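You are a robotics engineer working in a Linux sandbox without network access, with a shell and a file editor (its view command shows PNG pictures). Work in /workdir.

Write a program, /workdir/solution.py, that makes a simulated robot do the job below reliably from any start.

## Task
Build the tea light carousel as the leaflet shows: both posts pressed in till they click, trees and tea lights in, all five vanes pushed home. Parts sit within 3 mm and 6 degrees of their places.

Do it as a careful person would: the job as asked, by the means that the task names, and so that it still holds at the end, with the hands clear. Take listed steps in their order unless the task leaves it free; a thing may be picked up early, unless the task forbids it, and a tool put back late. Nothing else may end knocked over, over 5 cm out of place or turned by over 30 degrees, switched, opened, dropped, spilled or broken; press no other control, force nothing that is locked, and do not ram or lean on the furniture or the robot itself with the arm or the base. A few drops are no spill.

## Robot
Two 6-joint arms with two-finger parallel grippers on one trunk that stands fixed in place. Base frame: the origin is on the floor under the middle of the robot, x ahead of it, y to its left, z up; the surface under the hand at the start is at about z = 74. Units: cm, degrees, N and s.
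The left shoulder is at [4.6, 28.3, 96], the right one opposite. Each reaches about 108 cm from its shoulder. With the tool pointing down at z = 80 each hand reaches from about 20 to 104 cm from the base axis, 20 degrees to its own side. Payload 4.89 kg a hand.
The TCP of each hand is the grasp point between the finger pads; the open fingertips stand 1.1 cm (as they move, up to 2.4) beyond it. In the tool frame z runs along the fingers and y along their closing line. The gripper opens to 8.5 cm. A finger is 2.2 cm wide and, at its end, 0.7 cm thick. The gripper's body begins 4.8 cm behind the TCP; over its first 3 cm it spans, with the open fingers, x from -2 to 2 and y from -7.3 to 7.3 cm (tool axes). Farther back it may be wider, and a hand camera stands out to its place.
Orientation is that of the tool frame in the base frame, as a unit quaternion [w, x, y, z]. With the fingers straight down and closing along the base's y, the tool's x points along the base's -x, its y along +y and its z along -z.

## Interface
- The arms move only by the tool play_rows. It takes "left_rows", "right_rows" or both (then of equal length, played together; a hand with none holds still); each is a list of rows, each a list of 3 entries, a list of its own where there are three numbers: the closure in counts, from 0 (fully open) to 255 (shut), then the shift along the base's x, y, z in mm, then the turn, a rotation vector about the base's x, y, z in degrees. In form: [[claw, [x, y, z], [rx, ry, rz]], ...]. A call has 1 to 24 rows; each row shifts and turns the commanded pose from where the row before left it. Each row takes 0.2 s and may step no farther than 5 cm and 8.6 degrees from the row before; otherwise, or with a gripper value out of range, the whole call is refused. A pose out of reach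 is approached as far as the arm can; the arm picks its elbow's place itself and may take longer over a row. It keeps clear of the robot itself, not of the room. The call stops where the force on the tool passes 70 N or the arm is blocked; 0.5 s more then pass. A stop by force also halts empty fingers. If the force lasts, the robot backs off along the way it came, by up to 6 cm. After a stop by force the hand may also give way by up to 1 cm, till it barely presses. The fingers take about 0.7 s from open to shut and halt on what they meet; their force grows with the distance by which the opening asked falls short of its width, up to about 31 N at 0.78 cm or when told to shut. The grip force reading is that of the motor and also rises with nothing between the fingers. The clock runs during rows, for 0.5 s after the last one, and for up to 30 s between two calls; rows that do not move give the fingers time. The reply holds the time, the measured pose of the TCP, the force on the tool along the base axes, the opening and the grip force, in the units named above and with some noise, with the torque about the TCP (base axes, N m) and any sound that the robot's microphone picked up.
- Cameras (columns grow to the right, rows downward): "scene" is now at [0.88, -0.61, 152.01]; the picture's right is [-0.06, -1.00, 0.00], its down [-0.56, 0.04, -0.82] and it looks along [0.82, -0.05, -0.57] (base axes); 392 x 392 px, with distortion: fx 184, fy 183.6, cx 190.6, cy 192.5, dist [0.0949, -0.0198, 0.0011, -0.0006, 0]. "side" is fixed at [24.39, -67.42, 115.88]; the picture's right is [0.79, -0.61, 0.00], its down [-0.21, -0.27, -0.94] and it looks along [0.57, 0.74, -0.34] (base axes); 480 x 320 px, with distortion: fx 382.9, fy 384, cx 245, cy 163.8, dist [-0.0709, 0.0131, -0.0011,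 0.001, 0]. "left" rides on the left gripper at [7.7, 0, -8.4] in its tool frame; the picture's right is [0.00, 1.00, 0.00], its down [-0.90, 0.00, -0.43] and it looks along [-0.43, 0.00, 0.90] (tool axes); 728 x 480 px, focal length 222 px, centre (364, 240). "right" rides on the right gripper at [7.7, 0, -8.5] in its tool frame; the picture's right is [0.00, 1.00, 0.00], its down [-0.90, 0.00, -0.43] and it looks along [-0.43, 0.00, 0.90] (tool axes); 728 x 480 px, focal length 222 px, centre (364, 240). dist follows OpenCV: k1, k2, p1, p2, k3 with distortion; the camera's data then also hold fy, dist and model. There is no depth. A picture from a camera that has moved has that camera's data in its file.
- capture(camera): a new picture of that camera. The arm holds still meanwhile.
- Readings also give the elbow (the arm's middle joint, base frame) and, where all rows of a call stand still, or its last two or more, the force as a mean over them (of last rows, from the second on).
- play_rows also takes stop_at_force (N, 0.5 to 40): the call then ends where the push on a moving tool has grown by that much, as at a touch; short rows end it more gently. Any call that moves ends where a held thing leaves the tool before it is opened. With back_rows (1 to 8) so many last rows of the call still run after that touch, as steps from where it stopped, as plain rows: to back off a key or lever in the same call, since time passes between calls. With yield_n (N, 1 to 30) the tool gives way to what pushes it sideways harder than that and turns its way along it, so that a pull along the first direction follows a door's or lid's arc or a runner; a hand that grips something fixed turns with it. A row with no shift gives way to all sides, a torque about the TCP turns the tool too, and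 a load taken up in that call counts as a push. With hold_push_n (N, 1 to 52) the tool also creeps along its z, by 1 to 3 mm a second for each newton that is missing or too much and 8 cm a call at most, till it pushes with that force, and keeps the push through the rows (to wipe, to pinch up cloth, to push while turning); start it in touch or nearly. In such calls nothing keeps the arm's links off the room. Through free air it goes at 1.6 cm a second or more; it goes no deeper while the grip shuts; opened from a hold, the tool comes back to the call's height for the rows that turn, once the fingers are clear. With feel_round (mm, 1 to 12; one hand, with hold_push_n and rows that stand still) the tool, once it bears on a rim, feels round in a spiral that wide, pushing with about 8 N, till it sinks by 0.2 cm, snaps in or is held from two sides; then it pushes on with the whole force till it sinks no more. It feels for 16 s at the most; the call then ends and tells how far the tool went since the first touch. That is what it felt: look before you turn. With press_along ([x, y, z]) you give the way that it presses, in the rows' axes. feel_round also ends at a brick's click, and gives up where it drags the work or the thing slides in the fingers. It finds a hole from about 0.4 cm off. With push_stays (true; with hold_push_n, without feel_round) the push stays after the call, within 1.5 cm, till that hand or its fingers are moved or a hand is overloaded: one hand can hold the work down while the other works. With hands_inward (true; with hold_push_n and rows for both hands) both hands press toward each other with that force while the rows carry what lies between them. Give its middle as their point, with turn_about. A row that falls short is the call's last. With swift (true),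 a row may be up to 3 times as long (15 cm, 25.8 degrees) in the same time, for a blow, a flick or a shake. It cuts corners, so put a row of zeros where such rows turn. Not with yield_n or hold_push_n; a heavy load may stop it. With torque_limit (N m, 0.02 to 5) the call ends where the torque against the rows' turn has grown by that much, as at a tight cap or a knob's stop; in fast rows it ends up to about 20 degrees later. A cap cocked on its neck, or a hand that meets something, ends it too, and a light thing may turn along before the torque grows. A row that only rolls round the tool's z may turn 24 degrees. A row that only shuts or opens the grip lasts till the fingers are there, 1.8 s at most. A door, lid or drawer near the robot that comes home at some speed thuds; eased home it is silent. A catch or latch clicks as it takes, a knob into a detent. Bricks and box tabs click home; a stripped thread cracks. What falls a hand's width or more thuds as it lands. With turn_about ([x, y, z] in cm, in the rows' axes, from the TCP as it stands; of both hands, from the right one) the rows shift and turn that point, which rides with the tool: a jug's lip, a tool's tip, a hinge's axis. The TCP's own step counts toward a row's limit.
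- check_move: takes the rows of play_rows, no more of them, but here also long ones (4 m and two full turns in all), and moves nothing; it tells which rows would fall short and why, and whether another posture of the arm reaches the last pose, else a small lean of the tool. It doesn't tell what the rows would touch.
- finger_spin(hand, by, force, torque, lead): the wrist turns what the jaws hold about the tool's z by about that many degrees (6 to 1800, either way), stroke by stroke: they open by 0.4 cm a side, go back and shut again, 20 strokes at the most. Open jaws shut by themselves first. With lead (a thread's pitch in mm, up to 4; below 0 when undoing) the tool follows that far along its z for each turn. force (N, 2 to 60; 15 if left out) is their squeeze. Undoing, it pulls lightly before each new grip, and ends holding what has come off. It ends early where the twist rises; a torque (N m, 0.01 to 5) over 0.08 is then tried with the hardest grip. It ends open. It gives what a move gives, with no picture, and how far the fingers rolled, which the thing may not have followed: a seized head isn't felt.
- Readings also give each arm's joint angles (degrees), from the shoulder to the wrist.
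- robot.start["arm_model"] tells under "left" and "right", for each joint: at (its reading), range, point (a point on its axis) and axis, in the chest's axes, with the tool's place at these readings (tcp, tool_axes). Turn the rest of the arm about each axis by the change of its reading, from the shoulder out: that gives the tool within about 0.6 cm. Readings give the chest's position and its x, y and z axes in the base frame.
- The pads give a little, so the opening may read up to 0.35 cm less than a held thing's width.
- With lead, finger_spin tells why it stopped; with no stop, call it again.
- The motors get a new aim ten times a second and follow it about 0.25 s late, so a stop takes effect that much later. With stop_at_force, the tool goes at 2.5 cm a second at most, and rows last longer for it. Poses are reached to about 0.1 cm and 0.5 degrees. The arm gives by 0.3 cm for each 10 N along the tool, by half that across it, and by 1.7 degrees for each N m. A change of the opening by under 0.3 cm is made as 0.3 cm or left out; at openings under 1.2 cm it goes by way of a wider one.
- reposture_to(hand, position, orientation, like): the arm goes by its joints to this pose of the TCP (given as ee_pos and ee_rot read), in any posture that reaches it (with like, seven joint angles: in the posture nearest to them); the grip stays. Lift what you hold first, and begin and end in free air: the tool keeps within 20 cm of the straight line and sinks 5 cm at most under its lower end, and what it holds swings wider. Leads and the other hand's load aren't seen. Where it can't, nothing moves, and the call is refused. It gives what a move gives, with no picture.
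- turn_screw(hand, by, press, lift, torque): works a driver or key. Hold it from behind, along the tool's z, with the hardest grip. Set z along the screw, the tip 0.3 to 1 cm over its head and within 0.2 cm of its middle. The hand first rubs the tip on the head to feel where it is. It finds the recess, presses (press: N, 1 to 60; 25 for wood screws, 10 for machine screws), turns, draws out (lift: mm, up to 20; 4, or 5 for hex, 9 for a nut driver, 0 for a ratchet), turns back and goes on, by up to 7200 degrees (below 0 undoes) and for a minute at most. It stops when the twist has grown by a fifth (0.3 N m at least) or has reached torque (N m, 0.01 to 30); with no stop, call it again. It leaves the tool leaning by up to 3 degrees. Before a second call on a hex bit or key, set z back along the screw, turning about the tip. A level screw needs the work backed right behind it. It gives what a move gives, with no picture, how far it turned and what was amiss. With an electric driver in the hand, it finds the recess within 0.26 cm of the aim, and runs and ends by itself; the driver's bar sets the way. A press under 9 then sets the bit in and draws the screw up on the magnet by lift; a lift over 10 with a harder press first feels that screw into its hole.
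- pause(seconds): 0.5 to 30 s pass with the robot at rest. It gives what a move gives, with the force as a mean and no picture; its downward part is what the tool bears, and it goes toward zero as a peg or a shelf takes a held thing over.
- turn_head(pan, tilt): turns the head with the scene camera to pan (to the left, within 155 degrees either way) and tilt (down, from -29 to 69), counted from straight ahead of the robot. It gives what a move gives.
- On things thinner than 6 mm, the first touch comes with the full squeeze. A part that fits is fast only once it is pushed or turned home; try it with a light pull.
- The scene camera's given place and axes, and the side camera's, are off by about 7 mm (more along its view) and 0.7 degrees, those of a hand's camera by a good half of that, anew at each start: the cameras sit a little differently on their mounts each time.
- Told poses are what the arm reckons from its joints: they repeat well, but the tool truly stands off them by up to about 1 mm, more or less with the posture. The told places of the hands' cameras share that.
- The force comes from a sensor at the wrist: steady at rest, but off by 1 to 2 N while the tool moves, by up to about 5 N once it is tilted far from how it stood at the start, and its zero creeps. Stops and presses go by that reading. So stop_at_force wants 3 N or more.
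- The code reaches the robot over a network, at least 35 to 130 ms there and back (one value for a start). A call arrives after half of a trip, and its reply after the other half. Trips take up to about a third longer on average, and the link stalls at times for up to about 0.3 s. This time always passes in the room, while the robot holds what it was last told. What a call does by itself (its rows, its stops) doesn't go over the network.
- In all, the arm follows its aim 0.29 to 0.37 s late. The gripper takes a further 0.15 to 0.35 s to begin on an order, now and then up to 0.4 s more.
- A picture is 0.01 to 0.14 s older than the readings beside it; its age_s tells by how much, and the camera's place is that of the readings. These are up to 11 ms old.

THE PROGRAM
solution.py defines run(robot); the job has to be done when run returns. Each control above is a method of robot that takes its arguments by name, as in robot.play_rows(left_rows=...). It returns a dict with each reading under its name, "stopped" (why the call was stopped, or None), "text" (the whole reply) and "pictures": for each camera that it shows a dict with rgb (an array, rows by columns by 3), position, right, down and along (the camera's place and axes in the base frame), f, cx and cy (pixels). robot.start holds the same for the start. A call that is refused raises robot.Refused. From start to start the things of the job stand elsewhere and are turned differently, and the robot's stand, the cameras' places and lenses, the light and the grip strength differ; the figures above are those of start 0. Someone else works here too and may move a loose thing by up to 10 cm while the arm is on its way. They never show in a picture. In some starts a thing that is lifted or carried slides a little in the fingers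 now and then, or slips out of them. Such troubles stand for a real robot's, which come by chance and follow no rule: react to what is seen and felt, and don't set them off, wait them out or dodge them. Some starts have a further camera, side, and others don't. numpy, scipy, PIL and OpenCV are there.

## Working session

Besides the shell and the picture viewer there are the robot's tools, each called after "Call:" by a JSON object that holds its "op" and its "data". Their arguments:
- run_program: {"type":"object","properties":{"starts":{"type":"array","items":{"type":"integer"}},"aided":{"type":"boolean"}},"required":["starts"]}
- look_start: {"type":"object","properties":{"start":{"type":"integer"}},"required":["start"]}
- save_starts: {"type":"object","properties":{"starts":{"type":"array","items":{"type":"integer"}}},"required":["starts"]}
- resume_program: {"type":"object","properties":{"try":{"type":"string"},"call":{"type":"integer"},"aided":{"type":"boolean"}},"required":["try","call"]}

Start 0 reads:
time: 0.0
left_ee_pos: [56.5, 23.35, 104.08]
left_ee_rot: [0.002, 0.002, 1.0, 0.003]
left_force: [0.0, 0.0, 0.0]
left_torque: [0.0, 0.0, 0.0]
left_width: 8.51
left_grip_force: 0.0
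left_joint angles: [6.0, 5.6, 0.0, 99.2, 105.1, 90.3, 5.7]
left_elbow: [10.1, 40.9, 138.31]
right_ee_pos: [63.27, -27.87, 105.49]
right_ee_rot: [-0.001, 0.0, 1.0, 0.0]
right_force: [0.0, 0.0, 0.0]
right_torque: [0.0, 0.0, 0.0]
right_width: 8.51
right_grip_force: 0.1
right_joint angles: [0.7, 12.3, 0.0, 89.2, 101.4, 90.0, 0.7]
right_elbow: [15.01, -41.2, 137.5]
chest position: [-0.01, 0.0, 96.0]
chest axes: [[1.0, -0.0002, 0.0], [0.0002, 1.0, 0.0], [0.0, 0.0, 1.0]]
head pan, tilt: [-3.6, 34.5]
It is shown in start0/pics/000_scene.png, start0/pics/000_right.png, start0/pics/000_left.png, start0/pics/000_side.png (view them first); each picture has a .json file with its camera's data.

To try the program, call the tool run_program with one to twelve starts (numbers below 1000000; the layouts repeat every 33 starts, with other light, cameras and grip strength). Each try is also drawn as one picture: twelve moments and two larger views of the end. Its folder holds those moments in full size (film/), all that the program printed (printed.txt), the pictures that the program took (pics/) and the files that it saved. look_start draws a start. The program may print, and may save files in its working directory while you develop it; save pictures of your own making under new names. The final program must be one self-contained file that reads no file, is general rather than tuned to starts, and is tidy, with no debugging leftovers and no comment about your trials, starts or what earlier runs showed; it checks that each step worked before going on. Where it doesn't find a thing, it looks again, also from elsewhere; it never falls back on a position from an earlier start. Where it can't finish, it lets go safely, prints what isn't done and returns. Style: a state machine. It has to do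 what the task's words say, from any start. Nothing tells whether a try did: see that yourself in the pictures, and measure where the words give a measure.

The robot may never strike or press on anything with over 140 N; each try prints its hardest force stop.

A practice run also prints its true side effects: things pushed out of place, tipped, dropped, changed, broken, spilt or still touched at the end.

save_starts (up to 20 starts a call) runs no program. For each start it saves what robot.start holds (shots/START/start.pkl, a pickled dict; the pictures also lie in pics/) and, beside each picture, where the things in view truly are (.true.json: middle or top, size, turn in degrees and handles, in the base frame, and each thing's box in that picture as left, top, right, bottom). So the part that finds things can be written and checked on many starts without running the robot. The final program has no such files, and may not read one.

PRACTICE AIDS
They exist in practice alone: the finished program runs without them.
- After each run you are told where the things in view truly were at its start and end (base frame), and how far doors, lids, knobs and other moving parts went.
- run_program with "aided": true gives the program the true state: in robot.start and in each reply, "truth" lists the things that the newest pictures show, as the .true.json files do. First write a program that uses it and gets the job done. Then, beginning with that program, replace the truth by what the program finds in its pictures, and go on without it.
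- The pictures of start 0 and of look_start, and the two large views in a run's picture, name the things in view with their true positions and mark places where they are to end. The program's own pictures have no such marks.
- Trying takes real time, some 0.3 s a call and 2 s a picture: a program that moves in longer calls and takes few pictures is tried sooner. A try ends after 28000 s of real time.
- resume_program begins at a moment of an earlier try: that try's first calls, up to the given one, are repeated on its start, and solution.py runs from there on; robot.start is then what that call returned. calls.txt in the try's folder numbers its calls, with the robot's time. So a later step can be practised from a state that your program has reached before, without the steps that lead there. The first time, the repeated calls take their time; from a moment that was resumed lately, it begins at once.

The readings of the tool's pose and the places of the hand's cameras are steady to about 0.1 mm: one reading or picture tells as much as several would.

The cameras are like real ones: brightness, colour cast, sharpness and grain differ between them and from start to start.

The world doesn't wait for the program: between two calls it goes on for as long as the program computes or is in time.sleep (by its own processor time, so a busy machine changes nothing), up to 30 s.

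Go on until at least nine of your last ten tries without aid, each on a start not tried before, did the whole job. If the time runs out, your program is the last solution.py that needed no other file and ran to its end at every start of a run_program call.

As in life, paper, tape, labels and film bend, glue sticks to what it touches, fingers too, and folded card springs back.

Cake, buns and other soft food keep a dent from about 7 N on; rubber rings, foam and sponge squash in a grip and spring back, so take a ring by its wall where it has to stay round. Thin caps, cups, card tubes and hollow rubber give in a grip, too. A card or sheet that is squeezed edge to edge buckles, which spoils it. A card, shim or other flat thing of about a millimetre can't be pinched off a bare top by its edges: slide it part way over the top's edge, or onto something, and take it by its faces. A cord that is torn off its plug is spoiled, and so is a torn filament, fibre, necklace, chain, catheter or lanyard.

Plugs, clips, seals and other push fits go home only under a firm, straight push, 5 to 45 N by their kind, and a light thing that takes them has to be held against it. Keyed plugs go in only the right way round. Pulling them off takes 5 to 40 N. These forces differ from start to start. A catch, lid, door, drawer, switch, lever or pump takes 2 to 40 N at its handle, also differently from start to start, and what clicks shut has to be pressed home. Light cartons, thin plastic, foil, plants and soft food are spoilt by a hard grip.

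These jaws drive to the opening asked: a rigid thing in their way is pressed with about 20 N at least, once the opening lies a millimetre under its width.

```bash
cd /workdir; ls -laR . | head -60; cat start0/pics/*.json; nproc; free -g; python3 -c "import cv2, numpy, scipy; print(cv2.__version__, numpy.__version__, scipy.__version__)"; python3 --version
```

```text
.:
total 16
drwxr-xr-x  4 agent agent 4096 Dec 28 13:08 .
drwxr-xr-x 22 root  root  4096 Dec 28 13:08 ..
drwxr-xr-x  2 agent agent 4096 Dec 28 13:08 pics
drwxr-xr-x  3 agent agent 4096 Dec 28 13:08 start0

./pics:
total 8
drwxr-xr-x 2 agent agent 4096 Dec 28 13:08 .
drwxr-xr-x 4 agent agent 4096 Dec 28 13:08 ..

./start0:
total 12
drwxr-xr-x 3 agent agent 4096 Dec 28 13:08 .
drwxr-xr-x 4 agent agent 4096 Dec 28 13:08 ..
drwxr-xr-x 2 agent agent 4096 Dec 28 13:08 pics

./start0/pics:
total 1556
drwxr-xr-x 2 agent agent   4096 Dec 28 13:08 .
drwxr-xr-x 3 agent agent   4096 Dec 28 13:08 ..
-rw-r--r-- 1 agent agent    193 Jan  1  1970 000_left.json
-rw-r--r-- 1 agent agent 469566 Jan  1  1970 000_left.png
-rw-r--r-- 1 agent agent    192 Jan  1  1970 000_right.json
-rw-r--r-- 1 agent agent 562403 Jan  1  1970 000_right.png
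-rw-r--r-- 1 agent agent    274 Jan  1  1970 000_scene.json
-rw-r--r-- 1 agent agent 254474 Jan  1  1970 000_scene.png
-rw-r--r-- 1 agent agent    275 Jan  1  1970 000_side.json
-rw-r--r-- 1 agent agent 271553 Jan  1  1970 000_side.png
{"position": [48.75, 23.29, 112.42], "right": [0.0037, 1.0, 0.0052], "down": [0.8997, -0.0056, 0.4363], "along": [0.4363, 0.0031, -0.8997], "f": 222.5, "cx": 364.0, "cy": 240.0, "age_s": 0.105}{"position": [55.56, -27.82, 113.9], "right": [-0.0001, 1.0, 0.0011], "down": [0.9023, -0.0004, 0.431], "along": [0.431, 0.0011, -0.9023], "f": 222.5, "cx": 364.0, "cy": 240.0, "age_s": 0.098}{"position": [0.88, -0.61, 152.01], "right": [-0.0635, -0.998, 0.0], "down": [-0.5648, 0.0359, -0.8245], "along": [0.8228, -0.0524, -0.5659], "f": 184.0, "cx": 190.6, "cy": 192.5, "fy": 183.6, "dist": [0.0949, -0.0198, 0.0011, -0.0006, 0], "model": "radial", "age_s": 0.114}{"position": [24.39, -67.42, 115.88], "right": [0.7911, -0.6117, 0.0], "down": [-0.2107, -0.2725, -0.9388], "along": [0.5742, 0.7427, -0.3445], "f": 382.9, "cx": 245.0, "cy": 163.8, "fy": 384.0, "dist": [-0.0709, 0.0131, -0.0011, 0.001, 0], "model": "radial", "age_s": 0.123}2
               total        used        free      shared  buff/cache   available
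Mem:               3           0           3           0           0           3
Swap:              0           0           0
4.12.0 2.3.5 1.16.1
Python 3.13.15
```

View /workdir/start0/pics/000_scene.png

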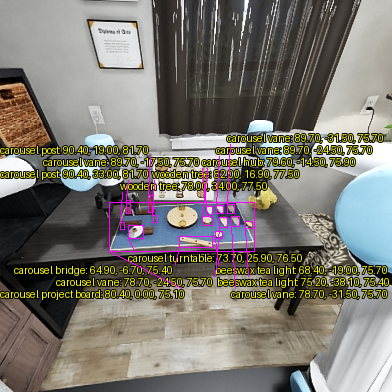

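View /workdir/start0/pics/000_right.png

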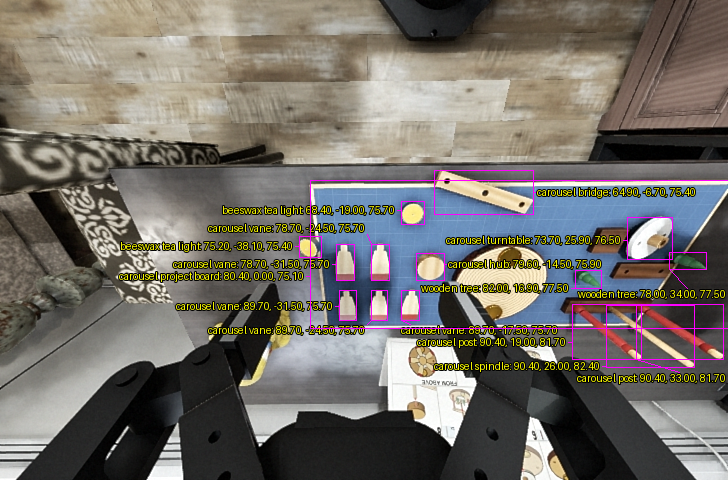

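View /workdir/start0/pics/000_left.png

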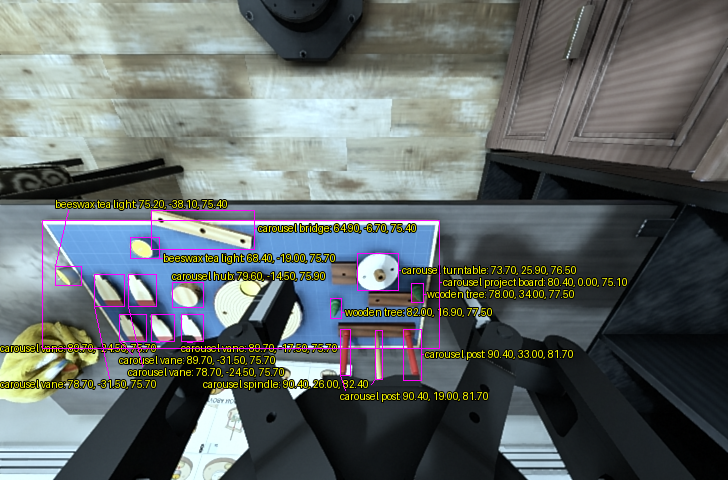

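View /workdir/start0/pics/000_side.png

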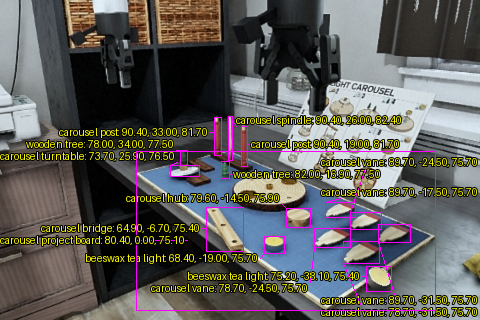

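Call:
{"op": "save_starts", "data": {"starts": [0,1,2,3,4,5,6,7,8,9,10,11]}}

```text
shots/0: start.pkl, pics/000_scene.true.json, pics/000_right.true.json, pics/000_left.true.json, pics/000_side.true.json
shots/1: start.pkl, pics/000_scene.true.json, pics/000_right.true.json, pics/000_left.true.json, pics/000_side.true.json
shots/2: start.pkl, pics/000_scene.true.json, pics/000_right.true.json, pics/000_left.true.json, pics/000_side.true.json
shots/3: start.pkl, pics/000_scene.true.json, pics/000_right.true.json, pics/000_left.true.json, pics/000_side.true.json
shots/4: start.pkl, pics/000_scene.true.json, pics/000_right.true.json, pics/000_left.true.json, pics/000_side.true.json
shots/5: start.pkl, pics/000_scene.true.json, pics/000_right.true.json, pics/000_left.true.json, pics/000_side.true.json
shots/6: start.pkl, pics/000_scene.true.json, pics/000_right.true.json, pics/000_left.true.json, pics/000_side.true.json
shots/7: start.pkl, pics/000_scene.true.json, pics/000_right.true.json, pics/000_left.true.json, pics/000_side.true.json
shots/8: start.pkl, pics/000_scene.true.json, pics/000_right.true.json, pics/000_left.true.json, pics/000_side.true.json
shots/9: start.pkl, pics/000_scene.true.json, pics/000_right.true.json, pics/000_left.true.json, pics/000_side.true.json
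shots/10: start.pkl, pics/000_scene.true.json, pics/000_right.true.json, pics/000_left.true.json, pics/000_side.true.json
shots/11: start.pkl, pics/000_scene.true.json, pics/000_right.true.json, pics/000_left.true.json, pics/000_side.true.json
```

```bash
cd /workdir; ls -la shots/0 shots/0/pics; cat shots/0/pics/000_right.true.json; echo; python3 -c "
import pickle,pprint
d=pickle.load(open('shots/0/start.pkl','rb'))
for k,v in d.items():
    if k=='pictures':
        for c,p in v.items(): print(c,{a:(b.shape if a=='rgb' else b) for a,b in p.items()})
    else: print(k,':',v)
"
```

```text
shots/0:
total 2968
drwxr-xr-x  3 agent agent    4096 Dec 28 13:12 .
drwxr-xr-x 14 agent agent    4096 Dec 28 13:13 ..
drwxr-xr-x  2 agent agent    4096 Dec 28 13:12 pics
-rw-r--r--  1 agent agent 3023676 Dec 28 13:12 start.pkl

shots/0/pics:
total 1528
drwxr-xr-x 2 agent agent   4096 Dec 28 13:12 .
drwxr-xr-x 3 agent agent   4096 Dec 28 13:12 ..
-rw-r--r-- 1 agent agent    193 Jan  1  1970 000_left.json
-rw-r--r-- 1 agent agent 462450 Jan  1  1970 000_left.png
-rw-r--r-- 1 agent agent   2673 Jan  1  1970 000_left.true.json
-rw-r--r-- 1 agent agent    192 Jan  1  1970 000_right.json
-rw-r--r-- 1 agent agent 557207 Jan  1  1970 000_right.png
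-rw-r--r-- 1 agent agent   2677 Jan  1  1970 000_right.true.json
-rw-r--r-- 1 agent agent    274 Jan  1  1970 000_scene.json
-rw-r--r-- 1 agent agent 240933 Jan  1  1970 000_scene.png
-rw-r--r-- 1 agent agent   2648 Jan  1  1970 000_scene.true.json
-rw-r--r-- 1 agent agent    275 Jan  1  1970 000_side.json
-rw-r--r-- 1 agent agent 256807 Jan  1  1970 000_side.png
-rw-r--r-- 1 agent agent   2677 Jan  1  1970 000_side.true.json
{"time_s": 0.0, "things": [{"name": "carousel turntable", "centre": [73.7, 25.9, 76.5], "size": [8.3, 8.3, 3.2], "yaw": 100.0, "tilt": 13, "foot_top_z": [73.8, 79.2], "box": [627, 217, 672, 259]}, {"name": "wooden tree", "centre": [78.0, 34.0, 77.5], "size": [2.2, 2.1, 5.2], "yaw": 178.0, "tilt": 0, "foot_top_z": [74.9, 80.0], "box": [669, 252, 706, 269]}, {"name": "beeswax tea light", "centre": [68.4, -19.0, 75.7], "size": [3.8, 3.7, 1.6], "yaw": -90.0, "tilt": 0, "foot_top_z": [74.9, 76.5], "box": [401, 201, 424, 224]}, {"name": "wooden tree", "centre": [82.0, 16.9, 77.5], "size": [2.2, 2.1, 5.2], "yaw": 5.0, "tilt": 0, "foot_top_z": [74.9, 80.0], "box": [575, 270, 601, 288]}, {"name": "beeswax tea light", "centre": [75.2, -38.1, 75.4], "size": [3.8, 3.7, 1.6], "yaw": 61.0, "tilt": 19, "foot_top_z": [73.8, 77.0], "box": [299, 236, 321, 257]}, {"name": "carousel bridge", "centre": [64.9, -6.7, 75.4], "size": [17.4, 2.6, 1.0], "yaw": -107.0, "tilt": 0, "foot_top_z": [74.9, 75.9], "box": [434, 170, 533, 214]}, {"name": "carousel spindle", "centre": [90.4, 26.0, 82.4], "size": [1.0, 1.0, 15.0], "yaw": -90.0, "tilt": 0, "foot_top_z": [74.9, 89.9], "box": [606, 305, 694, 367]}, {"name": "carousel hub", "centre": [79.6, -14.5, 75.9], "size": [5.1, 5.2, 2.0], "yaw": -176.0, "tilt": 0, "foot_top_z": [74.9, 76.9], "box": [416, 253, 444, 280]}, {"name": "carousel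 vane", "centre": [89.7, -17.5, 75.7], "size": [8.2, 3.6, 0.3], "yaw": 0.0, "tilt": 0, "foot_top_z": [75.6, 75.9], "box": [401, 290, 419, 320]}, {"name": "carousel vane", "centre": [89.7, -24.5, 75.7], "size": [8.2, 3.6, 0.3], "yaw": 0.0, "tilt": 0, "foot_top_z": [75.6, 75.9], "box": [371, 290, 387, 320]}, {"name": "carousel vane", "centre": [89.7, -31.5, 75.7], "size": [8.2, 3.6, 0.3], "yaw": 0.0, "tilt": 0, "foot_top_z": [75.6, 75.9], "box": [339, 290, 356, 320]}, {"name": "carousel vane", "centre": [78.7, -24.5, 75.7], "size": [8.2, 3.6, 0.3], "yaw": 0.0, "tilt": 0, "foot_top_z": [75.6, 75.9], "box": [371, 244, 389, 280]}, {"name": "carousel vane", "centre": [78.7, -31.5, 75.7], "size": [8.2, 3.6, 0.3], "yaw": 0.0, "tilt": 0, "foot_top_z": [75.6, 75.9], "box": [336, 244, 354, 280]}, {"name": "carousel post", "centre": [90.4, 33.0, 81.7], "size": [1.8, 1.8, 13.4], "yaw": -90.0, "tilt": 0, "foot_top_z": [75.0, 88.4], "box": [636, 304, 723, 359]}, {"name": "carousel post", "centre": [90.4, 19.0, 81.7], "size": [1.8, 1.8, 13.4], "yaw": -90.0, "tilt": 0, "foot_top_z": [75.0, 88.4], "box": [572, 304, 641, 359]}, {"name": "carousel project board", "centre": [80.4, 0.0, 75.1], "size": [74.0, 34.0, 2.2], "yaw": -90.0, "tilt": 0, "foot_top_z": [74.0, 76.2], "box": [310, 180, 728, 328]}]}
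stopped : None
text : time: 0.0
left_ee_pos: [56.5, 23.35, 104.08]
left_ee_rot: [0.002, 0.002, 1.0, 0.003]
left_force: [0.0, 0.0, 0.0]
left_torque: [0.0, 0.0, 0.0]
left_width: 8.51
left_grip_force: 0.0
left_joint angles: [6.0, 5.6, 0.0, 99.2, 105.1, 90.3, 5.7]
left_elbow: [10.1, 40.9, 138.31]
right_ee_pos: [63.27, -27.87, 105.49]
right_ee_rot: [-0.001, 0.0, 1.0, 0.0]
right_force: [0.0, 0.0, 0.0]
right_torque: [0.0, 0.0, 0.0]
right_width: 8.51
right_grip_force: 0.1
right_joint angles: [0.7, 12.3, 0.0, 89.2, 101.4, 90.0, 0.7]
right_elbow: [15.01, -41.2, 137.5]
chest position: [-0.01, 0.0, 96.0]
chest axes: [[1.0, -0.0002, 0.0], [0.0002, 1.0, 0.0], [0.0, 0.0, 1.0]]
head pan, tilt: [-3.6, 34.5]
time : 0.0
left_ee_pos : [56.5, 23.35, 104.08]
left_ee_rot : [0.002, 0.002, 1.0, 0.003]
left_force : [0.0, 0.0, 0.0]
left_torque : [0.0, 0.0, 0.0]
left_width : 8.51
left_grip_force : 0.0
left_joint angles : [6.0, 5.6, 0.0, 99.2, 105.1, 90.3, 5.7]
left_elbow : [10.1, 40.9, 138.31]
right_ee_pos : [63.27, -27.87, 105.49]
right_ee_rot : [-0.001, 0.0, 1.0, 0.0]
right_force : [0.0, 0.0, 0.0]
right_torque : [0.0, 0.0, 0.0]
right_width : 8.51
right_grip_force : 0.1
right_joint angles : [0.7, 12.3, 0.0, 89.2, 101.4, 90.0, 0.7]
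right_elbow : [15.01, -41.2, 137.5]
chest position : [-0.01, 0.0, 96.0]
chest axes : [[1.0, -0.0002, 0.0], [0.0002, 1.0, 0.0], [0.0, 0.0, 1.0]]
head pan, tilt : [-3.6, 34.5]
scene {'position': array([  0.88,  -0.61, 152.01]), 'right': array([-0.0635, -0.998 ,  0.    ]), 'down': array([-0.5648,  0.0359, -0.8245]), 'along': array([ 0.8228, -0.0524, -0.5659]), 'f': 184.0, 'cx': 190.6, 'cy': 192.5, 'fy': 183.6, 'dist': array([ 0.0949, -0.0198,  0.0011, -0.0006,  0.    ]), 'model': 'radial', 'age_s': 0.114, 'rgb': (392, 392, 3)}
right {'position': array([ 55.56, -27.82, 113.9 ]), 'right': array([-1.0e-04,  1.0e+00,  1.1e-03]), 'down': array([ 9.023e-01, -4.000e-04,  4.310e-01]), 'along': array([ 0.431 ,  0.0011, -0.9023]), 'f': 222.5, 'cx': 364.0, 'cy': 240.0, 'age_s': 0.098, 'rgb': (480, 728, 3)}
left {'position': array([ 48.75,  23.29, 112.42]), 'right': array([0.0037, 1.    , 0.0052]), 'down': array([ 0.8997, -0.0056,  0.4363]), 'along': array([ 0.4363,  0.0031, -0.8997]), 'f': 222.5, 'cx': 364.0, 'cy': 240.0, 'age_s': 0.105, 'rgb': (480, 728, 3)}
side {'position': array([ 24.39, -67.42, 115.88]), 'right': array([ 0.7911, -0.6117,  0.    ]), 'down': array([-0.2107, -0.2725, -0.9388]), 'along': array([ 0.5742,  0.7427, -0.3445]), 'f': 382.9, 'cx': 245.0, 'cy': 163.8, 'fy': 384.0, 'dist': array([-0.0709,  0.0131, -0.0011,  0.001 ,  0.    ]), 'model': 'radial', 'age_s': 0.123, 'rgb': (320, 480, 3)}
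arm_model : {'left': {'at': [5.98, 5.64, 0.0, 99.2, 105.07, 90.28, 5.75], 'range': [[-170.0, 170.0], [-95.0, 112.0], [0.0, 0.0], [2.0, 164.0], [-66.0, 273.0], [-170.0, 170.0], [-175.0, 175.0]], 'point': [[6.0, 42.0, 0.0], [4.56, 28.27, 0.0], [4.56, 28.27, 0.0], [10.08, 40.87, 42.29], [47.77, 36.92, 32.25], [46.45, 24.29, 32.25], [56.44, 23.29, 22.29]], 'axis': [[0.0, 0.0, -1.0], [0.1041, 0.9946, 0.0], [0.0, 0.0, 0.0], [0.1041, 0.9946, 0.0], [-0.1041, -0.9946, 0.0], [0.9946, -0.1041, 0.0038], [-0.0043, -0.0045, 1.0]], 'slides': [False, False, False, False, False, False, False], 'tcp': [56.5, 23.36, 8.08], 'tool_axes': [[-1.0, 0.004, -0.0042], [0.004, 1.0, 0.0045], [0.0043, 0.0045, -1.0]]}, 'right': {'at': [0.72, 12.3, 0.0, 89.18, 101.42, 89.97, 0.73], 'range': [[-170.0, 170.0], [-95.0, 112.0], [0.0, 0.0], [2.0, 164.0], [-66.0, 273.0], [-170.0, 170.0], [-175.0, 175.0]], 'point': [[6.0, -42.0, 0.0], [5.83, -28.2, 0.0], [5.83, -28.2, 0.0], [15.05, -41.19, 41.52], [53.46, -40.7, 33.72], [53.3, -28.0, 33.72], [63.28, -27.87, 23.71]], 'axis': [[0.0, 0.0, 1.0], [-0.0126, 0.9999, 0.0], [0.0, 0.0, 0.0], [-0.0126, 0.9999, 0.0], [0.0126, -0.9999, 0.0], [-0.9999, -0.0126, 0.0012], [-0.0012, 0.0005, -1.0]], 'slides': [False, False, False, False, False, False, False], 'tcp': [63.27, -27.86, 9.5], 'tool_axes': [[-1.0, 0.0001, 0.0012], [0.0001, 1.0, 0.0005], [-0.0012, 0.0005, -1.0]]}}
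```

```bash
cd /workdir; mkdir -p v; python3 -c "
import cv2,numpy as np
for s in [0]:
    for c in ['side','right','left','scene']:
        im=cv2.imread(f'shots/{s}/pics/000_{c}.png')
        cv2.imwrite(f'v/{s}_{c}.png',cv2.resize(im,None,fx=2.5,fy=2.5,interpolation=cv2.INTER_CUBIC))
"
for s in 0 1 2 3 4 5; do python3 - <<EOF
import json
d=json.load(open('shots/$s/pics/000_scene.true.json'))
print($s)
for t in d['things']: print('  ',t['name'],t['centre'],t['size'],t['yaw'],t['tilt'],t['foot_top_z'], {k:v for k,v in t.items() if k not in('name','centre','size','yaw','tilt','foot_top_z','box')})
EOF
done
```

```text
0
   carousel turntable [73.7, 25.9, 76.5] [8.3, 8.3, 3.2] 100.0 13 [73.8, 79.2] {}
   wooden tree [78.0, 34.0, 77.5] [2.2, 2.1, 5.2] 178.0 0 [74.9, 80.0] {}
   beeswax tea light [68.4, -19.0, 75.7] [3.8, 3.7, 1.6] -90.0 0 [74.9, 76.5] {}
   wooden tree [82.0, 16.9, 77.5] [2.2, 2.1, 5.2] 5.0 0 [74.9, 80.0] {}
   beeswax tea light [75.2, -38.1, 75.4] [3.8, 3.7, 1.6] 61.0 19 [73.8, 77.0] {}
   carousel bridge [64.9, -6.7, 75.4] [17.4, 2.6, 1.0] -107.0 0 [74.9, 75.9] {}
   carousel spindle [90.4, 26.0, 82.4] [1.0, 1.0, 15.0] -90.0 0 [74.9, 89.9] {}
   carousel hub [79.6, -14.5, 75.9] [5.1, 5.2, 2.0] -176.0 0 [74.9, 76.9] {}
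   carousel vane [89.7, -17.5, 75.7] [8.2, 3.6, 0.3] 0.0 0 [75.6, 75.9] {}
   carousel vane [89.7, -24.5, 75.7] [8.2, 3.6, 0.3] 0.0 0 [75.6, 75.9] {}
   carousel vane [89.7, -31.5, 75.7] [8.2, 3.6, 0.3] 0.0 0 [75.6, 75.9] {}
   carousel vane [78.7, -24.5, 75.7] [8.2, 3.6, 0.3] 0.0 0 [75.6, 75.9] {}
   carousel vane [78.7, -31.5, 75.7] [8.2, 3.6, 0.3] 0.0 0 [75.6, 75.9] {}
   carousel post [90.4, 33.0, 81.7] [1.8, 1.8, 13.4] -90.0 0 [75.0, 88.4] {}
   carousel post [90.4, 19.0, 81.7] [1.8, 1.8, 13.4] -90.0 0 [75.0, 88.4] {}
   carousel project board [80.4, 0.0, 75.1] [74.0, 34.0, 2.2] -90.0 0 [74.0, 76.2] {}
1
   carousel turntable [72.8, 26.1, 76.5] [8.3, 8.3, 3.2] -74.0 0 [74.9, 78.1] {}
   wooden tree [85.5, 43.5, 74.9] [2.2, 2.1, 5.2] -39.0 99 [73.2, 76.6] {}
   beeswax tea light [71.4, -18.5, 75.7] [3.8, 3.7, 1.6] -16.0 0 [74.9, 76.5] {}
   wooden tree [81.5, 17.4, 77.5] [2.2, 2.1, 5.2] 31.0 0 [74.9, 80.0] {}
   beeswax tea light [74.2, -37.7, 75.5] [3.8, 3.7, 1.6] -87.0 24 [73.9, 77.0] {}
   carousel bridge [62.6, 6.8, 75.2] [17.4, 2.6, 1.0] -84.0 18 [74.0, 76.3] {}
   carousel spindle [90.4, 26.0, 82.4] [1.0, 1.0, 15.0] -90.0 0 [74.9, 89.9] {}
   carousel hub [80.7, -15.9, 75.9] [5.1, 5.2, 2.0] -1.0 0 [74.9, 76.9] {}
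   carousel vane [89.7, -17.5, 75.7] [8.2, 3.6, 0.3] 0.0 0 [75.6, 75.9] {}
   carousel vane [89.7, -24.5, 75.7] [8.2, 3.6, 0.3] 0.0 0 [75.6, 75.9] {}
   carousel vane [89.7, -31.5, 75.7] [8.2, 3.6, 0.3] 0.0 0 [75.6, 75.9] {}
   carousel vane [78.7, -24.5, 75.7] [8.2, 3.6, 0.3] 0.0 0 [75.6, 75.9] {}
   carousel vane [78.7, -31.5, 75.7] [8.2, 3.6, 0.3] 0.0 0 [75.6, 75.9] {}
   carousel post [90.4, 33.0, 81.7] [1.8, 1.8, 13.4] -90.0 0 [75.0, 88.4] {}
   carousel post [90.4, 19.0, 81.7] [1.8, 1.8, 13.4] -90.0 0 [75.0, 88.4] {}
2
   carousel turntable [80.6, 15.4, 76.5] [8.3, 8.3, 3.2] 97.0 13 [73.7, 79.4] {}
   wooden tree [89.1, 36.7, 77.5] [2.2, 2.1, 5.2] -107.0 0 [74.9, 80.0] {}
   beeswax tea light [71.4, -10.4, 75.7] [3.8, 3.7, 1.6] 1.0 0 [74.9, 76.5] {}
   wooden tree [77.2, 26.5, 77.5] [2.2, 2.1, 5.2] 171.0 0 [74.9, 80.0] {}
   beeswax tea light [68.4, -31.0, 75.7] [3.8, 3.7, 1.6] -139.0 0 [74.9, 76.5] {}
   carousel bridge [65.1, 9.6, 75.4] [17.4, 2.6, 1.0] 108.0 0 [74.9, 75.9] {}
   carousel spindle [90.4, 26.0, 82.4] [1.0, 1.0, 15.0] -90.0 0 [74.9, 89.9] {}
   carousel hub [78.2, -14.6, 75.9] [5.1, 5.2, 2.0] 136.0 0 [74.9, 76.9] {}
   carousel vane [89.7, -17.5, 75.7] [8.2, 3.6, 0.3] 0.0 0 [75.6, 75.9] {}
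   carousel vane [89.7, -24.5, 75.7] [8.2, 3.6, 0.3] 0.0 0 [75.6, 75.9] {}
   carousel vane [89.7, -31.5, 75.7] [8.2, 3.6, 0.3] 0.0 0 [75.6, 75.9] {}
   carousel vane [78.7, -24.5, 75.7] [8.2, 3.6, 0.3] 0.0 0 [75.6, 75.9] {}
   carousel vane [78.7, -31.5, 75.7] [8.2, 3.6, 0.3] 0.0 0 [75.6, 75.9] {}
   carousel post [90.4, 33.0, 81.7] [1.8, 1.8, 13.4] -90.0 0 [75.0, 88.4] {}
   carousel post [90.4, 19.0, 81.7] [1.8, 1.8, 13.4] -90.0 0 [75.0, 88.4] {}
3
   carousel turntable [87.4, 11.9, 76.5] [8.3, 8.3, 3.2] 141.0 0 [74.9, 78.1] {}
   wooden tree [89.7, 36.3, 74.9] [2.2, 2.1, 5.2] -172.0 99 [73.1, 76.7] {}
   beeswax tea light [69.7, -37.5, 75.7] [3.8, 3.7, 1.6] 143.0 0 [74.9, 76.5] {}
   wooden tree [79.2, 22.5, 77.5] [2.2, 2.1, 5.2] 79.0 0 [74.9, 80.0] {}
   beeswax tea light [86.0, -42.4, 75.6] [3.8, 3.7, 1.6] -12.0 30 [73.8, 77.4] {}
   carousel bridge [69.7, -0.2, 75.4] [17.4, 2.6, 1.0] -92.0 0 [74.9, 75.9] {}
   carousel spindle [95.4, 21.0, 82.4] [1.0, 1.0, 15.0] -90.0 0 [74.9, 89.9] {}
   carousel hub [82.7, -18.5, 75.9] [5.1, 5.2, 2.0] 176.0 0 [74.9, 76.9] {}
   carousel vane [94.7, -22.5, 75.7] [8.2, 3.6, 0.3] 0.0 0 [75.6, 75.9] {}
   carousel vane [94.7, -29.5, 75.7] [8.2, 3.6, 0.3] 0.0 0 [75.6, 75.9] {}
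   carousel vane [94.7, -36.5, 75.7] [8.2, 3.6, 0.3] 0.0 0 [75.6, 75.9] {}
   carousel vane [83.7, -29.5, 75.7] [8.2, 3.6, 0.3] 0.0 0 [75.6, 75.9] {}
   carousel vane [83.7, -36.5, 75.7] [8.2, 3.6, 0.3] 0.0 0 [75.6, 75.9] {}
   carousel post [95.4, 28.0, 81.7] [1.8, 1.8, 13.4] -90.0 0 [75.0, 88.4] {}
   carousel post [95.4, 14.0, 81.7] [1.8, 1.8, 13.4] -90.0 0 [75.0, 88.4] {}
4
   carousel turntable [74.4, 14.0, 76.8] [8.3, 8.3, 3.2] -90.0 0 [75.2, 78.4] {}
   wooden tree [73.2, 27.8, 77.5] [2.2, 2.1, 5.2] 141.0 0 [74.9, 80.0] {}
   beeswax tea light [64.3, -26.6, 75.7] [3.8, 3.7, 1.6] -17.0 0 [74.9, 76.5] {}
   wooden tree [82.2, 15.4, 77.5] [2.2, 2.1, 5.2] 119.0 0 [74.9, 80.0] {}
   beeswax tea light [92.9, -44.4, 74.8] [3.8, 3.7, 1.6] 150.0 0 [74.0, 75.6] {}
   carousel bridge [65.4, -10.9, 75.4] [17.4, 2.6, 1.0] 76.0 0 [74.9, 75.9] {}
   carousel spindle [90.4, 21.0, 82.4] [1.0, 1.0, 15.0] -90.0 0 [74.9, 89.9] {}
   carousel hub [79.9, -22.5, 75.9] [5.1, 5.2, 2.0] -70.0 0 [74.9, 76.9] {}
   carousel vane [89.7, -22.5, 75.7] [8.2, 3.6, 0.3] 0.0 0 [75.6, 75.9] {}
   carousel vane [89.7, -29.5, 75.7] [8.2, 3.6, 0.3] 0.0 0 [75.6, 75.9] {}
   carousel vane [89.7, -36.5, 75.7] [8.2, 3.6, 0.3] 0.0 0 [75.6, 75.9] {}
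   carousel vane [78.7, -29.5, 75.7] [8.2, 3.6, 0.3] 0.0 0 [75.6, 75.9] {}
   carousel vane [78.7, -36.5, 75.7] [8.2, 3.6, 0.3] 0.0 0 [75.6, 75.9] {}
   carousel post [90.4, 28.0, 81.7] [1.8, 1.8, 13.4] -90.0 0 [75.0, 88.4] {}
   carousel post [90.4, 14.0, 81.7] [1.8, 1.8, 13.4] -90.0 0 [75.0, 88.4] {}
   carousel project board [80.4, -5.0, 75.1] [74.0, 34.0, 2.2] -90.0 0 [74.0, 76.2] {}
5
   carousel turntable [79.6, 6.3, 76.5] [8.3, 8.3, 3.2] 13.0 13 [73.8, 79.2] {}
   wooden tree [86.1, 25.3, 77.5] [2.2, 2.1, 5.2] -5.0 0 [74.9, 80.0] {}
   beeswax tea light [71.3, -24.8, 75.7] [3.8, 3.7, 1.6] -137.0 0 [74.9, 76.5] {}
   wooden tree [73.6, 17.7, 77.5] [2.2, 2.1, 5.2] 24.0 0 [74.9, 80.0] {}
   beeswax tea light [80.2, -48.8, 75.2] [3.8, 3.7, 1.6] -159.0 15 [73.8, 76.7] {}
   carousel bridge [67.0, -6.5, 75.4] [17.4, 2.6, 1.0] 80.0 0 [74.9, 75.9] {}
   carousel spindle [90.4, 16.0, 82.4] [1.0, 1.0, 15.0] -90.0 0 [74.9, 89.9] {}
   carousel hub [79.7, -24.5, 75.9] [5.1, 5.2, 2.0] -32.0 0 [74.9, 76.9] {}
   carousel vane [89.7, -27.5, 75.7] [8.2, 3.6, 0.3] 0.0 0 [75.6, 75.9] {}
   carousel vane [89.7, -34.5, 75.7] [8.2, 3.6, 0.3] 0.0 0 [75.6, 75.9] {}
   carousel vane [89.7, -41.5, 75.7] [8.2, 3.6, 0.3] 0.0 0 [75.6, 75.9] {}
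   carousel vane [78.7, -34.5, 75.7] [8.2, 3.6, 0.3] 0.0 0 [75.6, 75.9] {}
   carousel vane [78.7, -41.5, 75.7] [8.2, 3.6, 0.3] 0.0 0 [75.6, 75.9] {}
   carousel post [90.4, 23.0, 81.7] [1.8, 1.8, 13.4] -90.0 0 [75.0, 88.4] {}
   carousel post [90.4, 9.0, 81.7] [1.8, 1.8, 13.4] -90.0 0 [75.0, 88.4] {}
   carousel project board [80.4, -10.0, 75.1] [74.0, 34.0, 2.2] -90.0 0 [74.0, 76.2] {}
```

View /workdir/v/0_side.png

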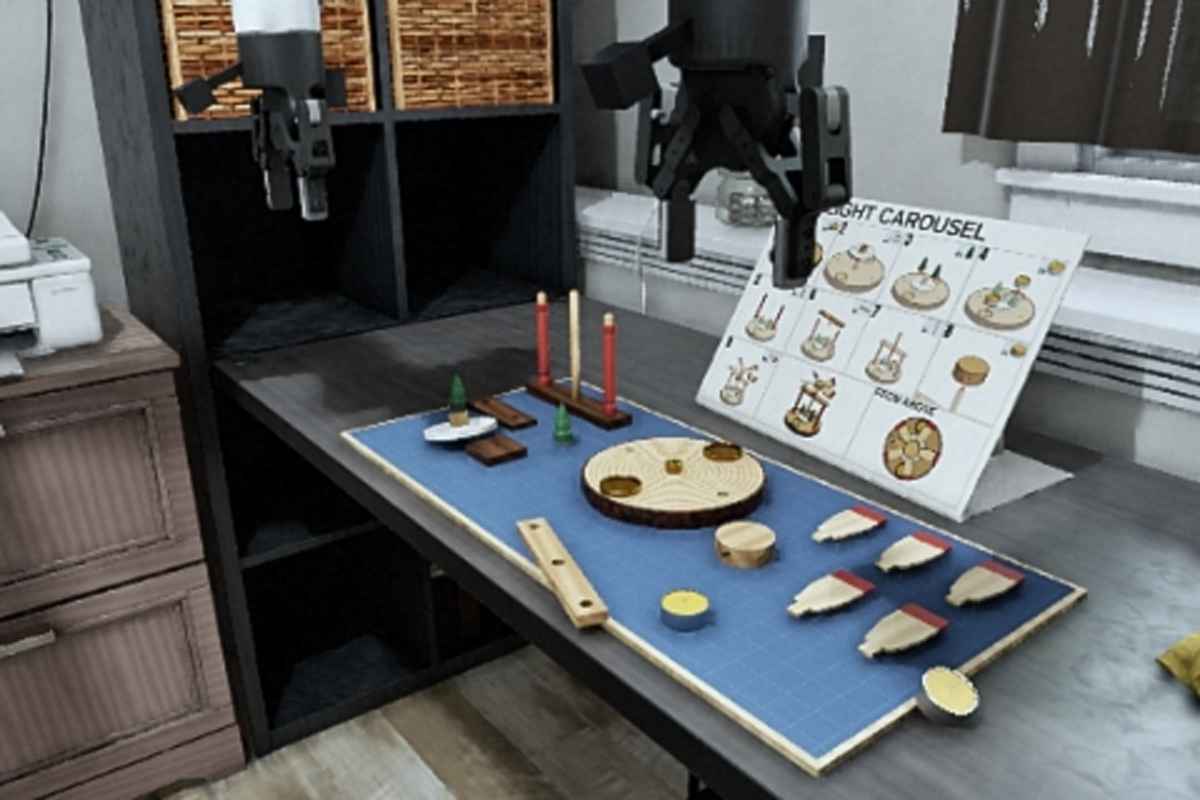

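View /workdir/v/0_right.png

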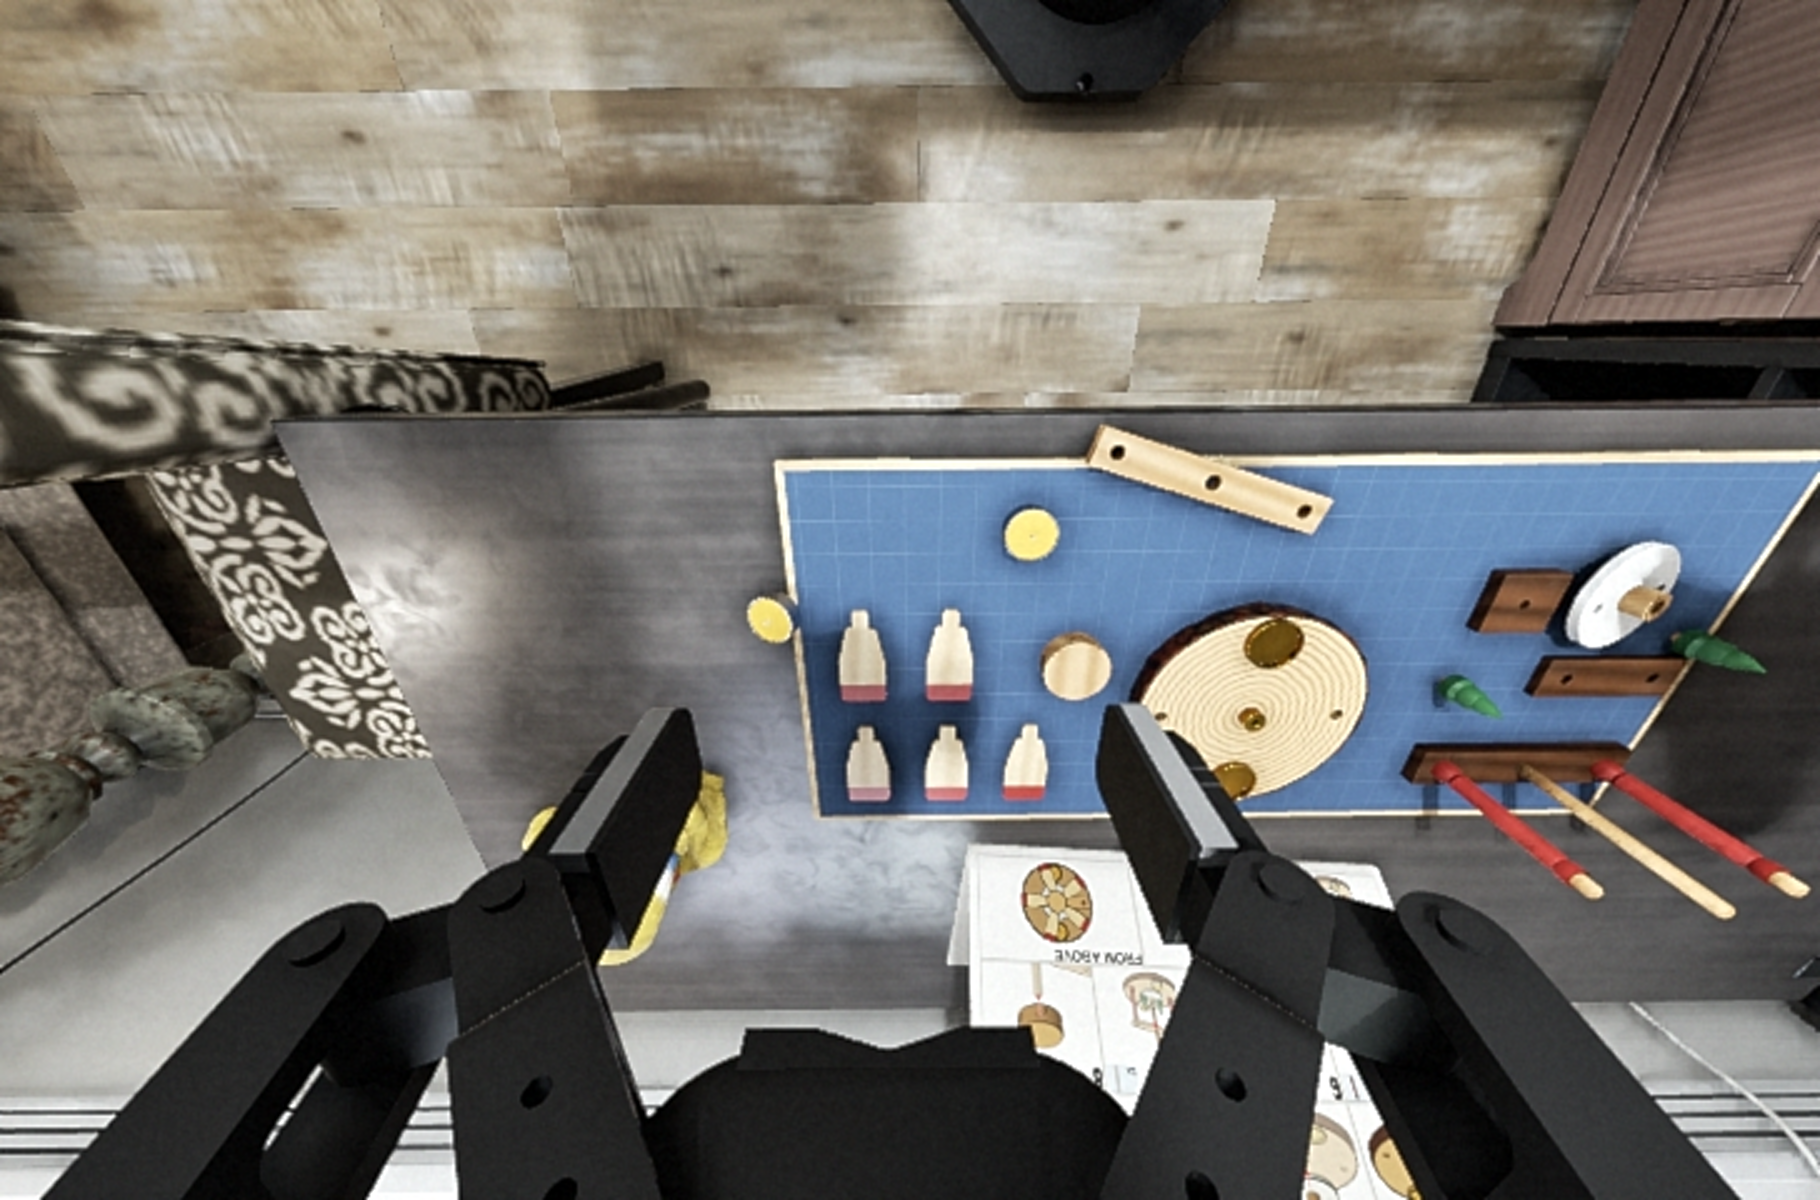

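Call:
{"op": "save_starts", "data": {"starts": [12,13,14,15,16,17,18,19,20,21,22,23,24,25,26,27,28,29,30,31]}}

```text
shots/12: start.pkl, pics/000_scene.true.json, pics/000_right.true.json, pics/000_left.true.json, pics/000_side.true.json
shots/13: start.pkl, pics/000_scene.true.json, pics/000_right.true.json, pics/000_left.true.json, pics/000_side.true.json
shots/14: start.pkl, pics/000_scene.true.json, pics/000_right.true.json, pics/000_left.true.json, pics/000_side.true.json
shots/15: start.pkl, pics/000_scene.true.json, pics/000_right.true.json, pics/000_left.true.json, pics/000_side.true.json
shots/16: start.pkl, pics/000_scene.true.json, pics/000_right.true.json, pics/000_left.true.json, pics/000_side.true.json
shots/17: start.pkl, pics/000_scene.true.json, pics/000_right.true.json, pics/000_left.true.json, pics/000_side.true.json
shots/18: start.pkl, pics/000_scene.true.json, pics/000_right.true.json, pics/000_left.true.json, pics/000_side.true.json
shots/19: start.pkl, pics/000_scene.true.json, pics/000_right.true.json, pics/000_left.true.json, pics/000_side.true.json
shots/20: start.pkl, pics/000_scene.true.json, pics/000_right.true.json, pics/000_left.true.json, pics/000_side.true.json
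shots/21: start.pkl, pics/000_scene.true.json, pics/000_right.true.json, pics/000_left.true.json, pics/000_side.true.json
shots/22: start.pkl, pics/000_scene.true.json, pics/000_right.true.json, pics/000_left.true.json, pics/000_side.true.json
shots/23: start.pkl, pics/000_scene.true.json, pics/000_right.true.json, pics/000_left.true.json, pics/000_side.true.json
shots/24: start.pkl, pics/000_scene.true.json, pics/000_right.true.json, pics/000_left.true.json, pics/000_side.true.json
shots/25: start.pkl, pics/000_scene.true.json, pics/000_right.true.json, pics/000_left.true.json, pics/000_side.true.json
shots/26: start.pkl, pics/000_scene.true.json, pics/000_right.true.json, pics/000_left.true.json, pics/000_side.true.json
shots/27: start.pkl, pics/000_scene.true.json, pics/000_right.true.json, pics/000_left.true.json, pics/000_side.true.json
shots/28: start.pkl, pics/000_scene.true.json, pics/000_right.true.json, pics/000_left.true.json, pics/000_side.true.json
shots/29: start.pkl, pics/000_scene.true.json, pics/000_right.true.json, pics/000_left.true.json, pics/000_side.true.json
shots/30: start.pkl, pics/000_scene.true.json, pics/000_right.true.json, pics/000_left.true.json, pics/000_side.true.json
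shots/31: start.pkl, pics/000_scene.true.json, pics/000_right.true.json, pics/000_left.true.json, pics/000_side.true.json
```

Call:
{"op": "look_start", "data": {"start": 1}}

```text
time: 0.0
left_ee_pos: [52.52, 28.25, 104.33]
left_ee_rot: [0.0, 0.0, 1.0, 0.001]
left_force: [0.0, 0.0, 0.0]
left_torque: [0.0, 0.0, 0.0]
left_width: 8.5
left_grip_force: 0.0
left_joint angles: [0.5, -1.8, 0.0, 106.5, 104.8, 90.1, 0.5]
left_elbow: [4.7, 41.29, 138.5]
right_ee_pos: [67.09, -31.48, 104.43]
right_ee_rot: [0.0, 0.0, 1.0, 0.0]
right_force: [0.0, 0.0, 0.0]
right_torque: [0.0, 0.0, 0.0]
right_width: 8.5
right_grip_force: 0.1
right_joint angles: [-2.7, 16.7, 0.0, 85.2, 101.9, 90.0, -2.7]
right_elbow: [18.2, -41.91, 136.69]
chest position: [0.0, 0.01, 96.02]
chest axes: [[1.0, -0.0002, 0.0], [0.0002, 1.0, 0.0], [0.0, 0.0, 1.0]]
head pan, tilt: [-0.6, 33.2]
pictures: runs/003_start1/pics/000_scene.png, runs/003_start1/pics/000_right.png, runs/003_start1/pics/000_left.png, runs/003_start1/pics/000_side.png
```

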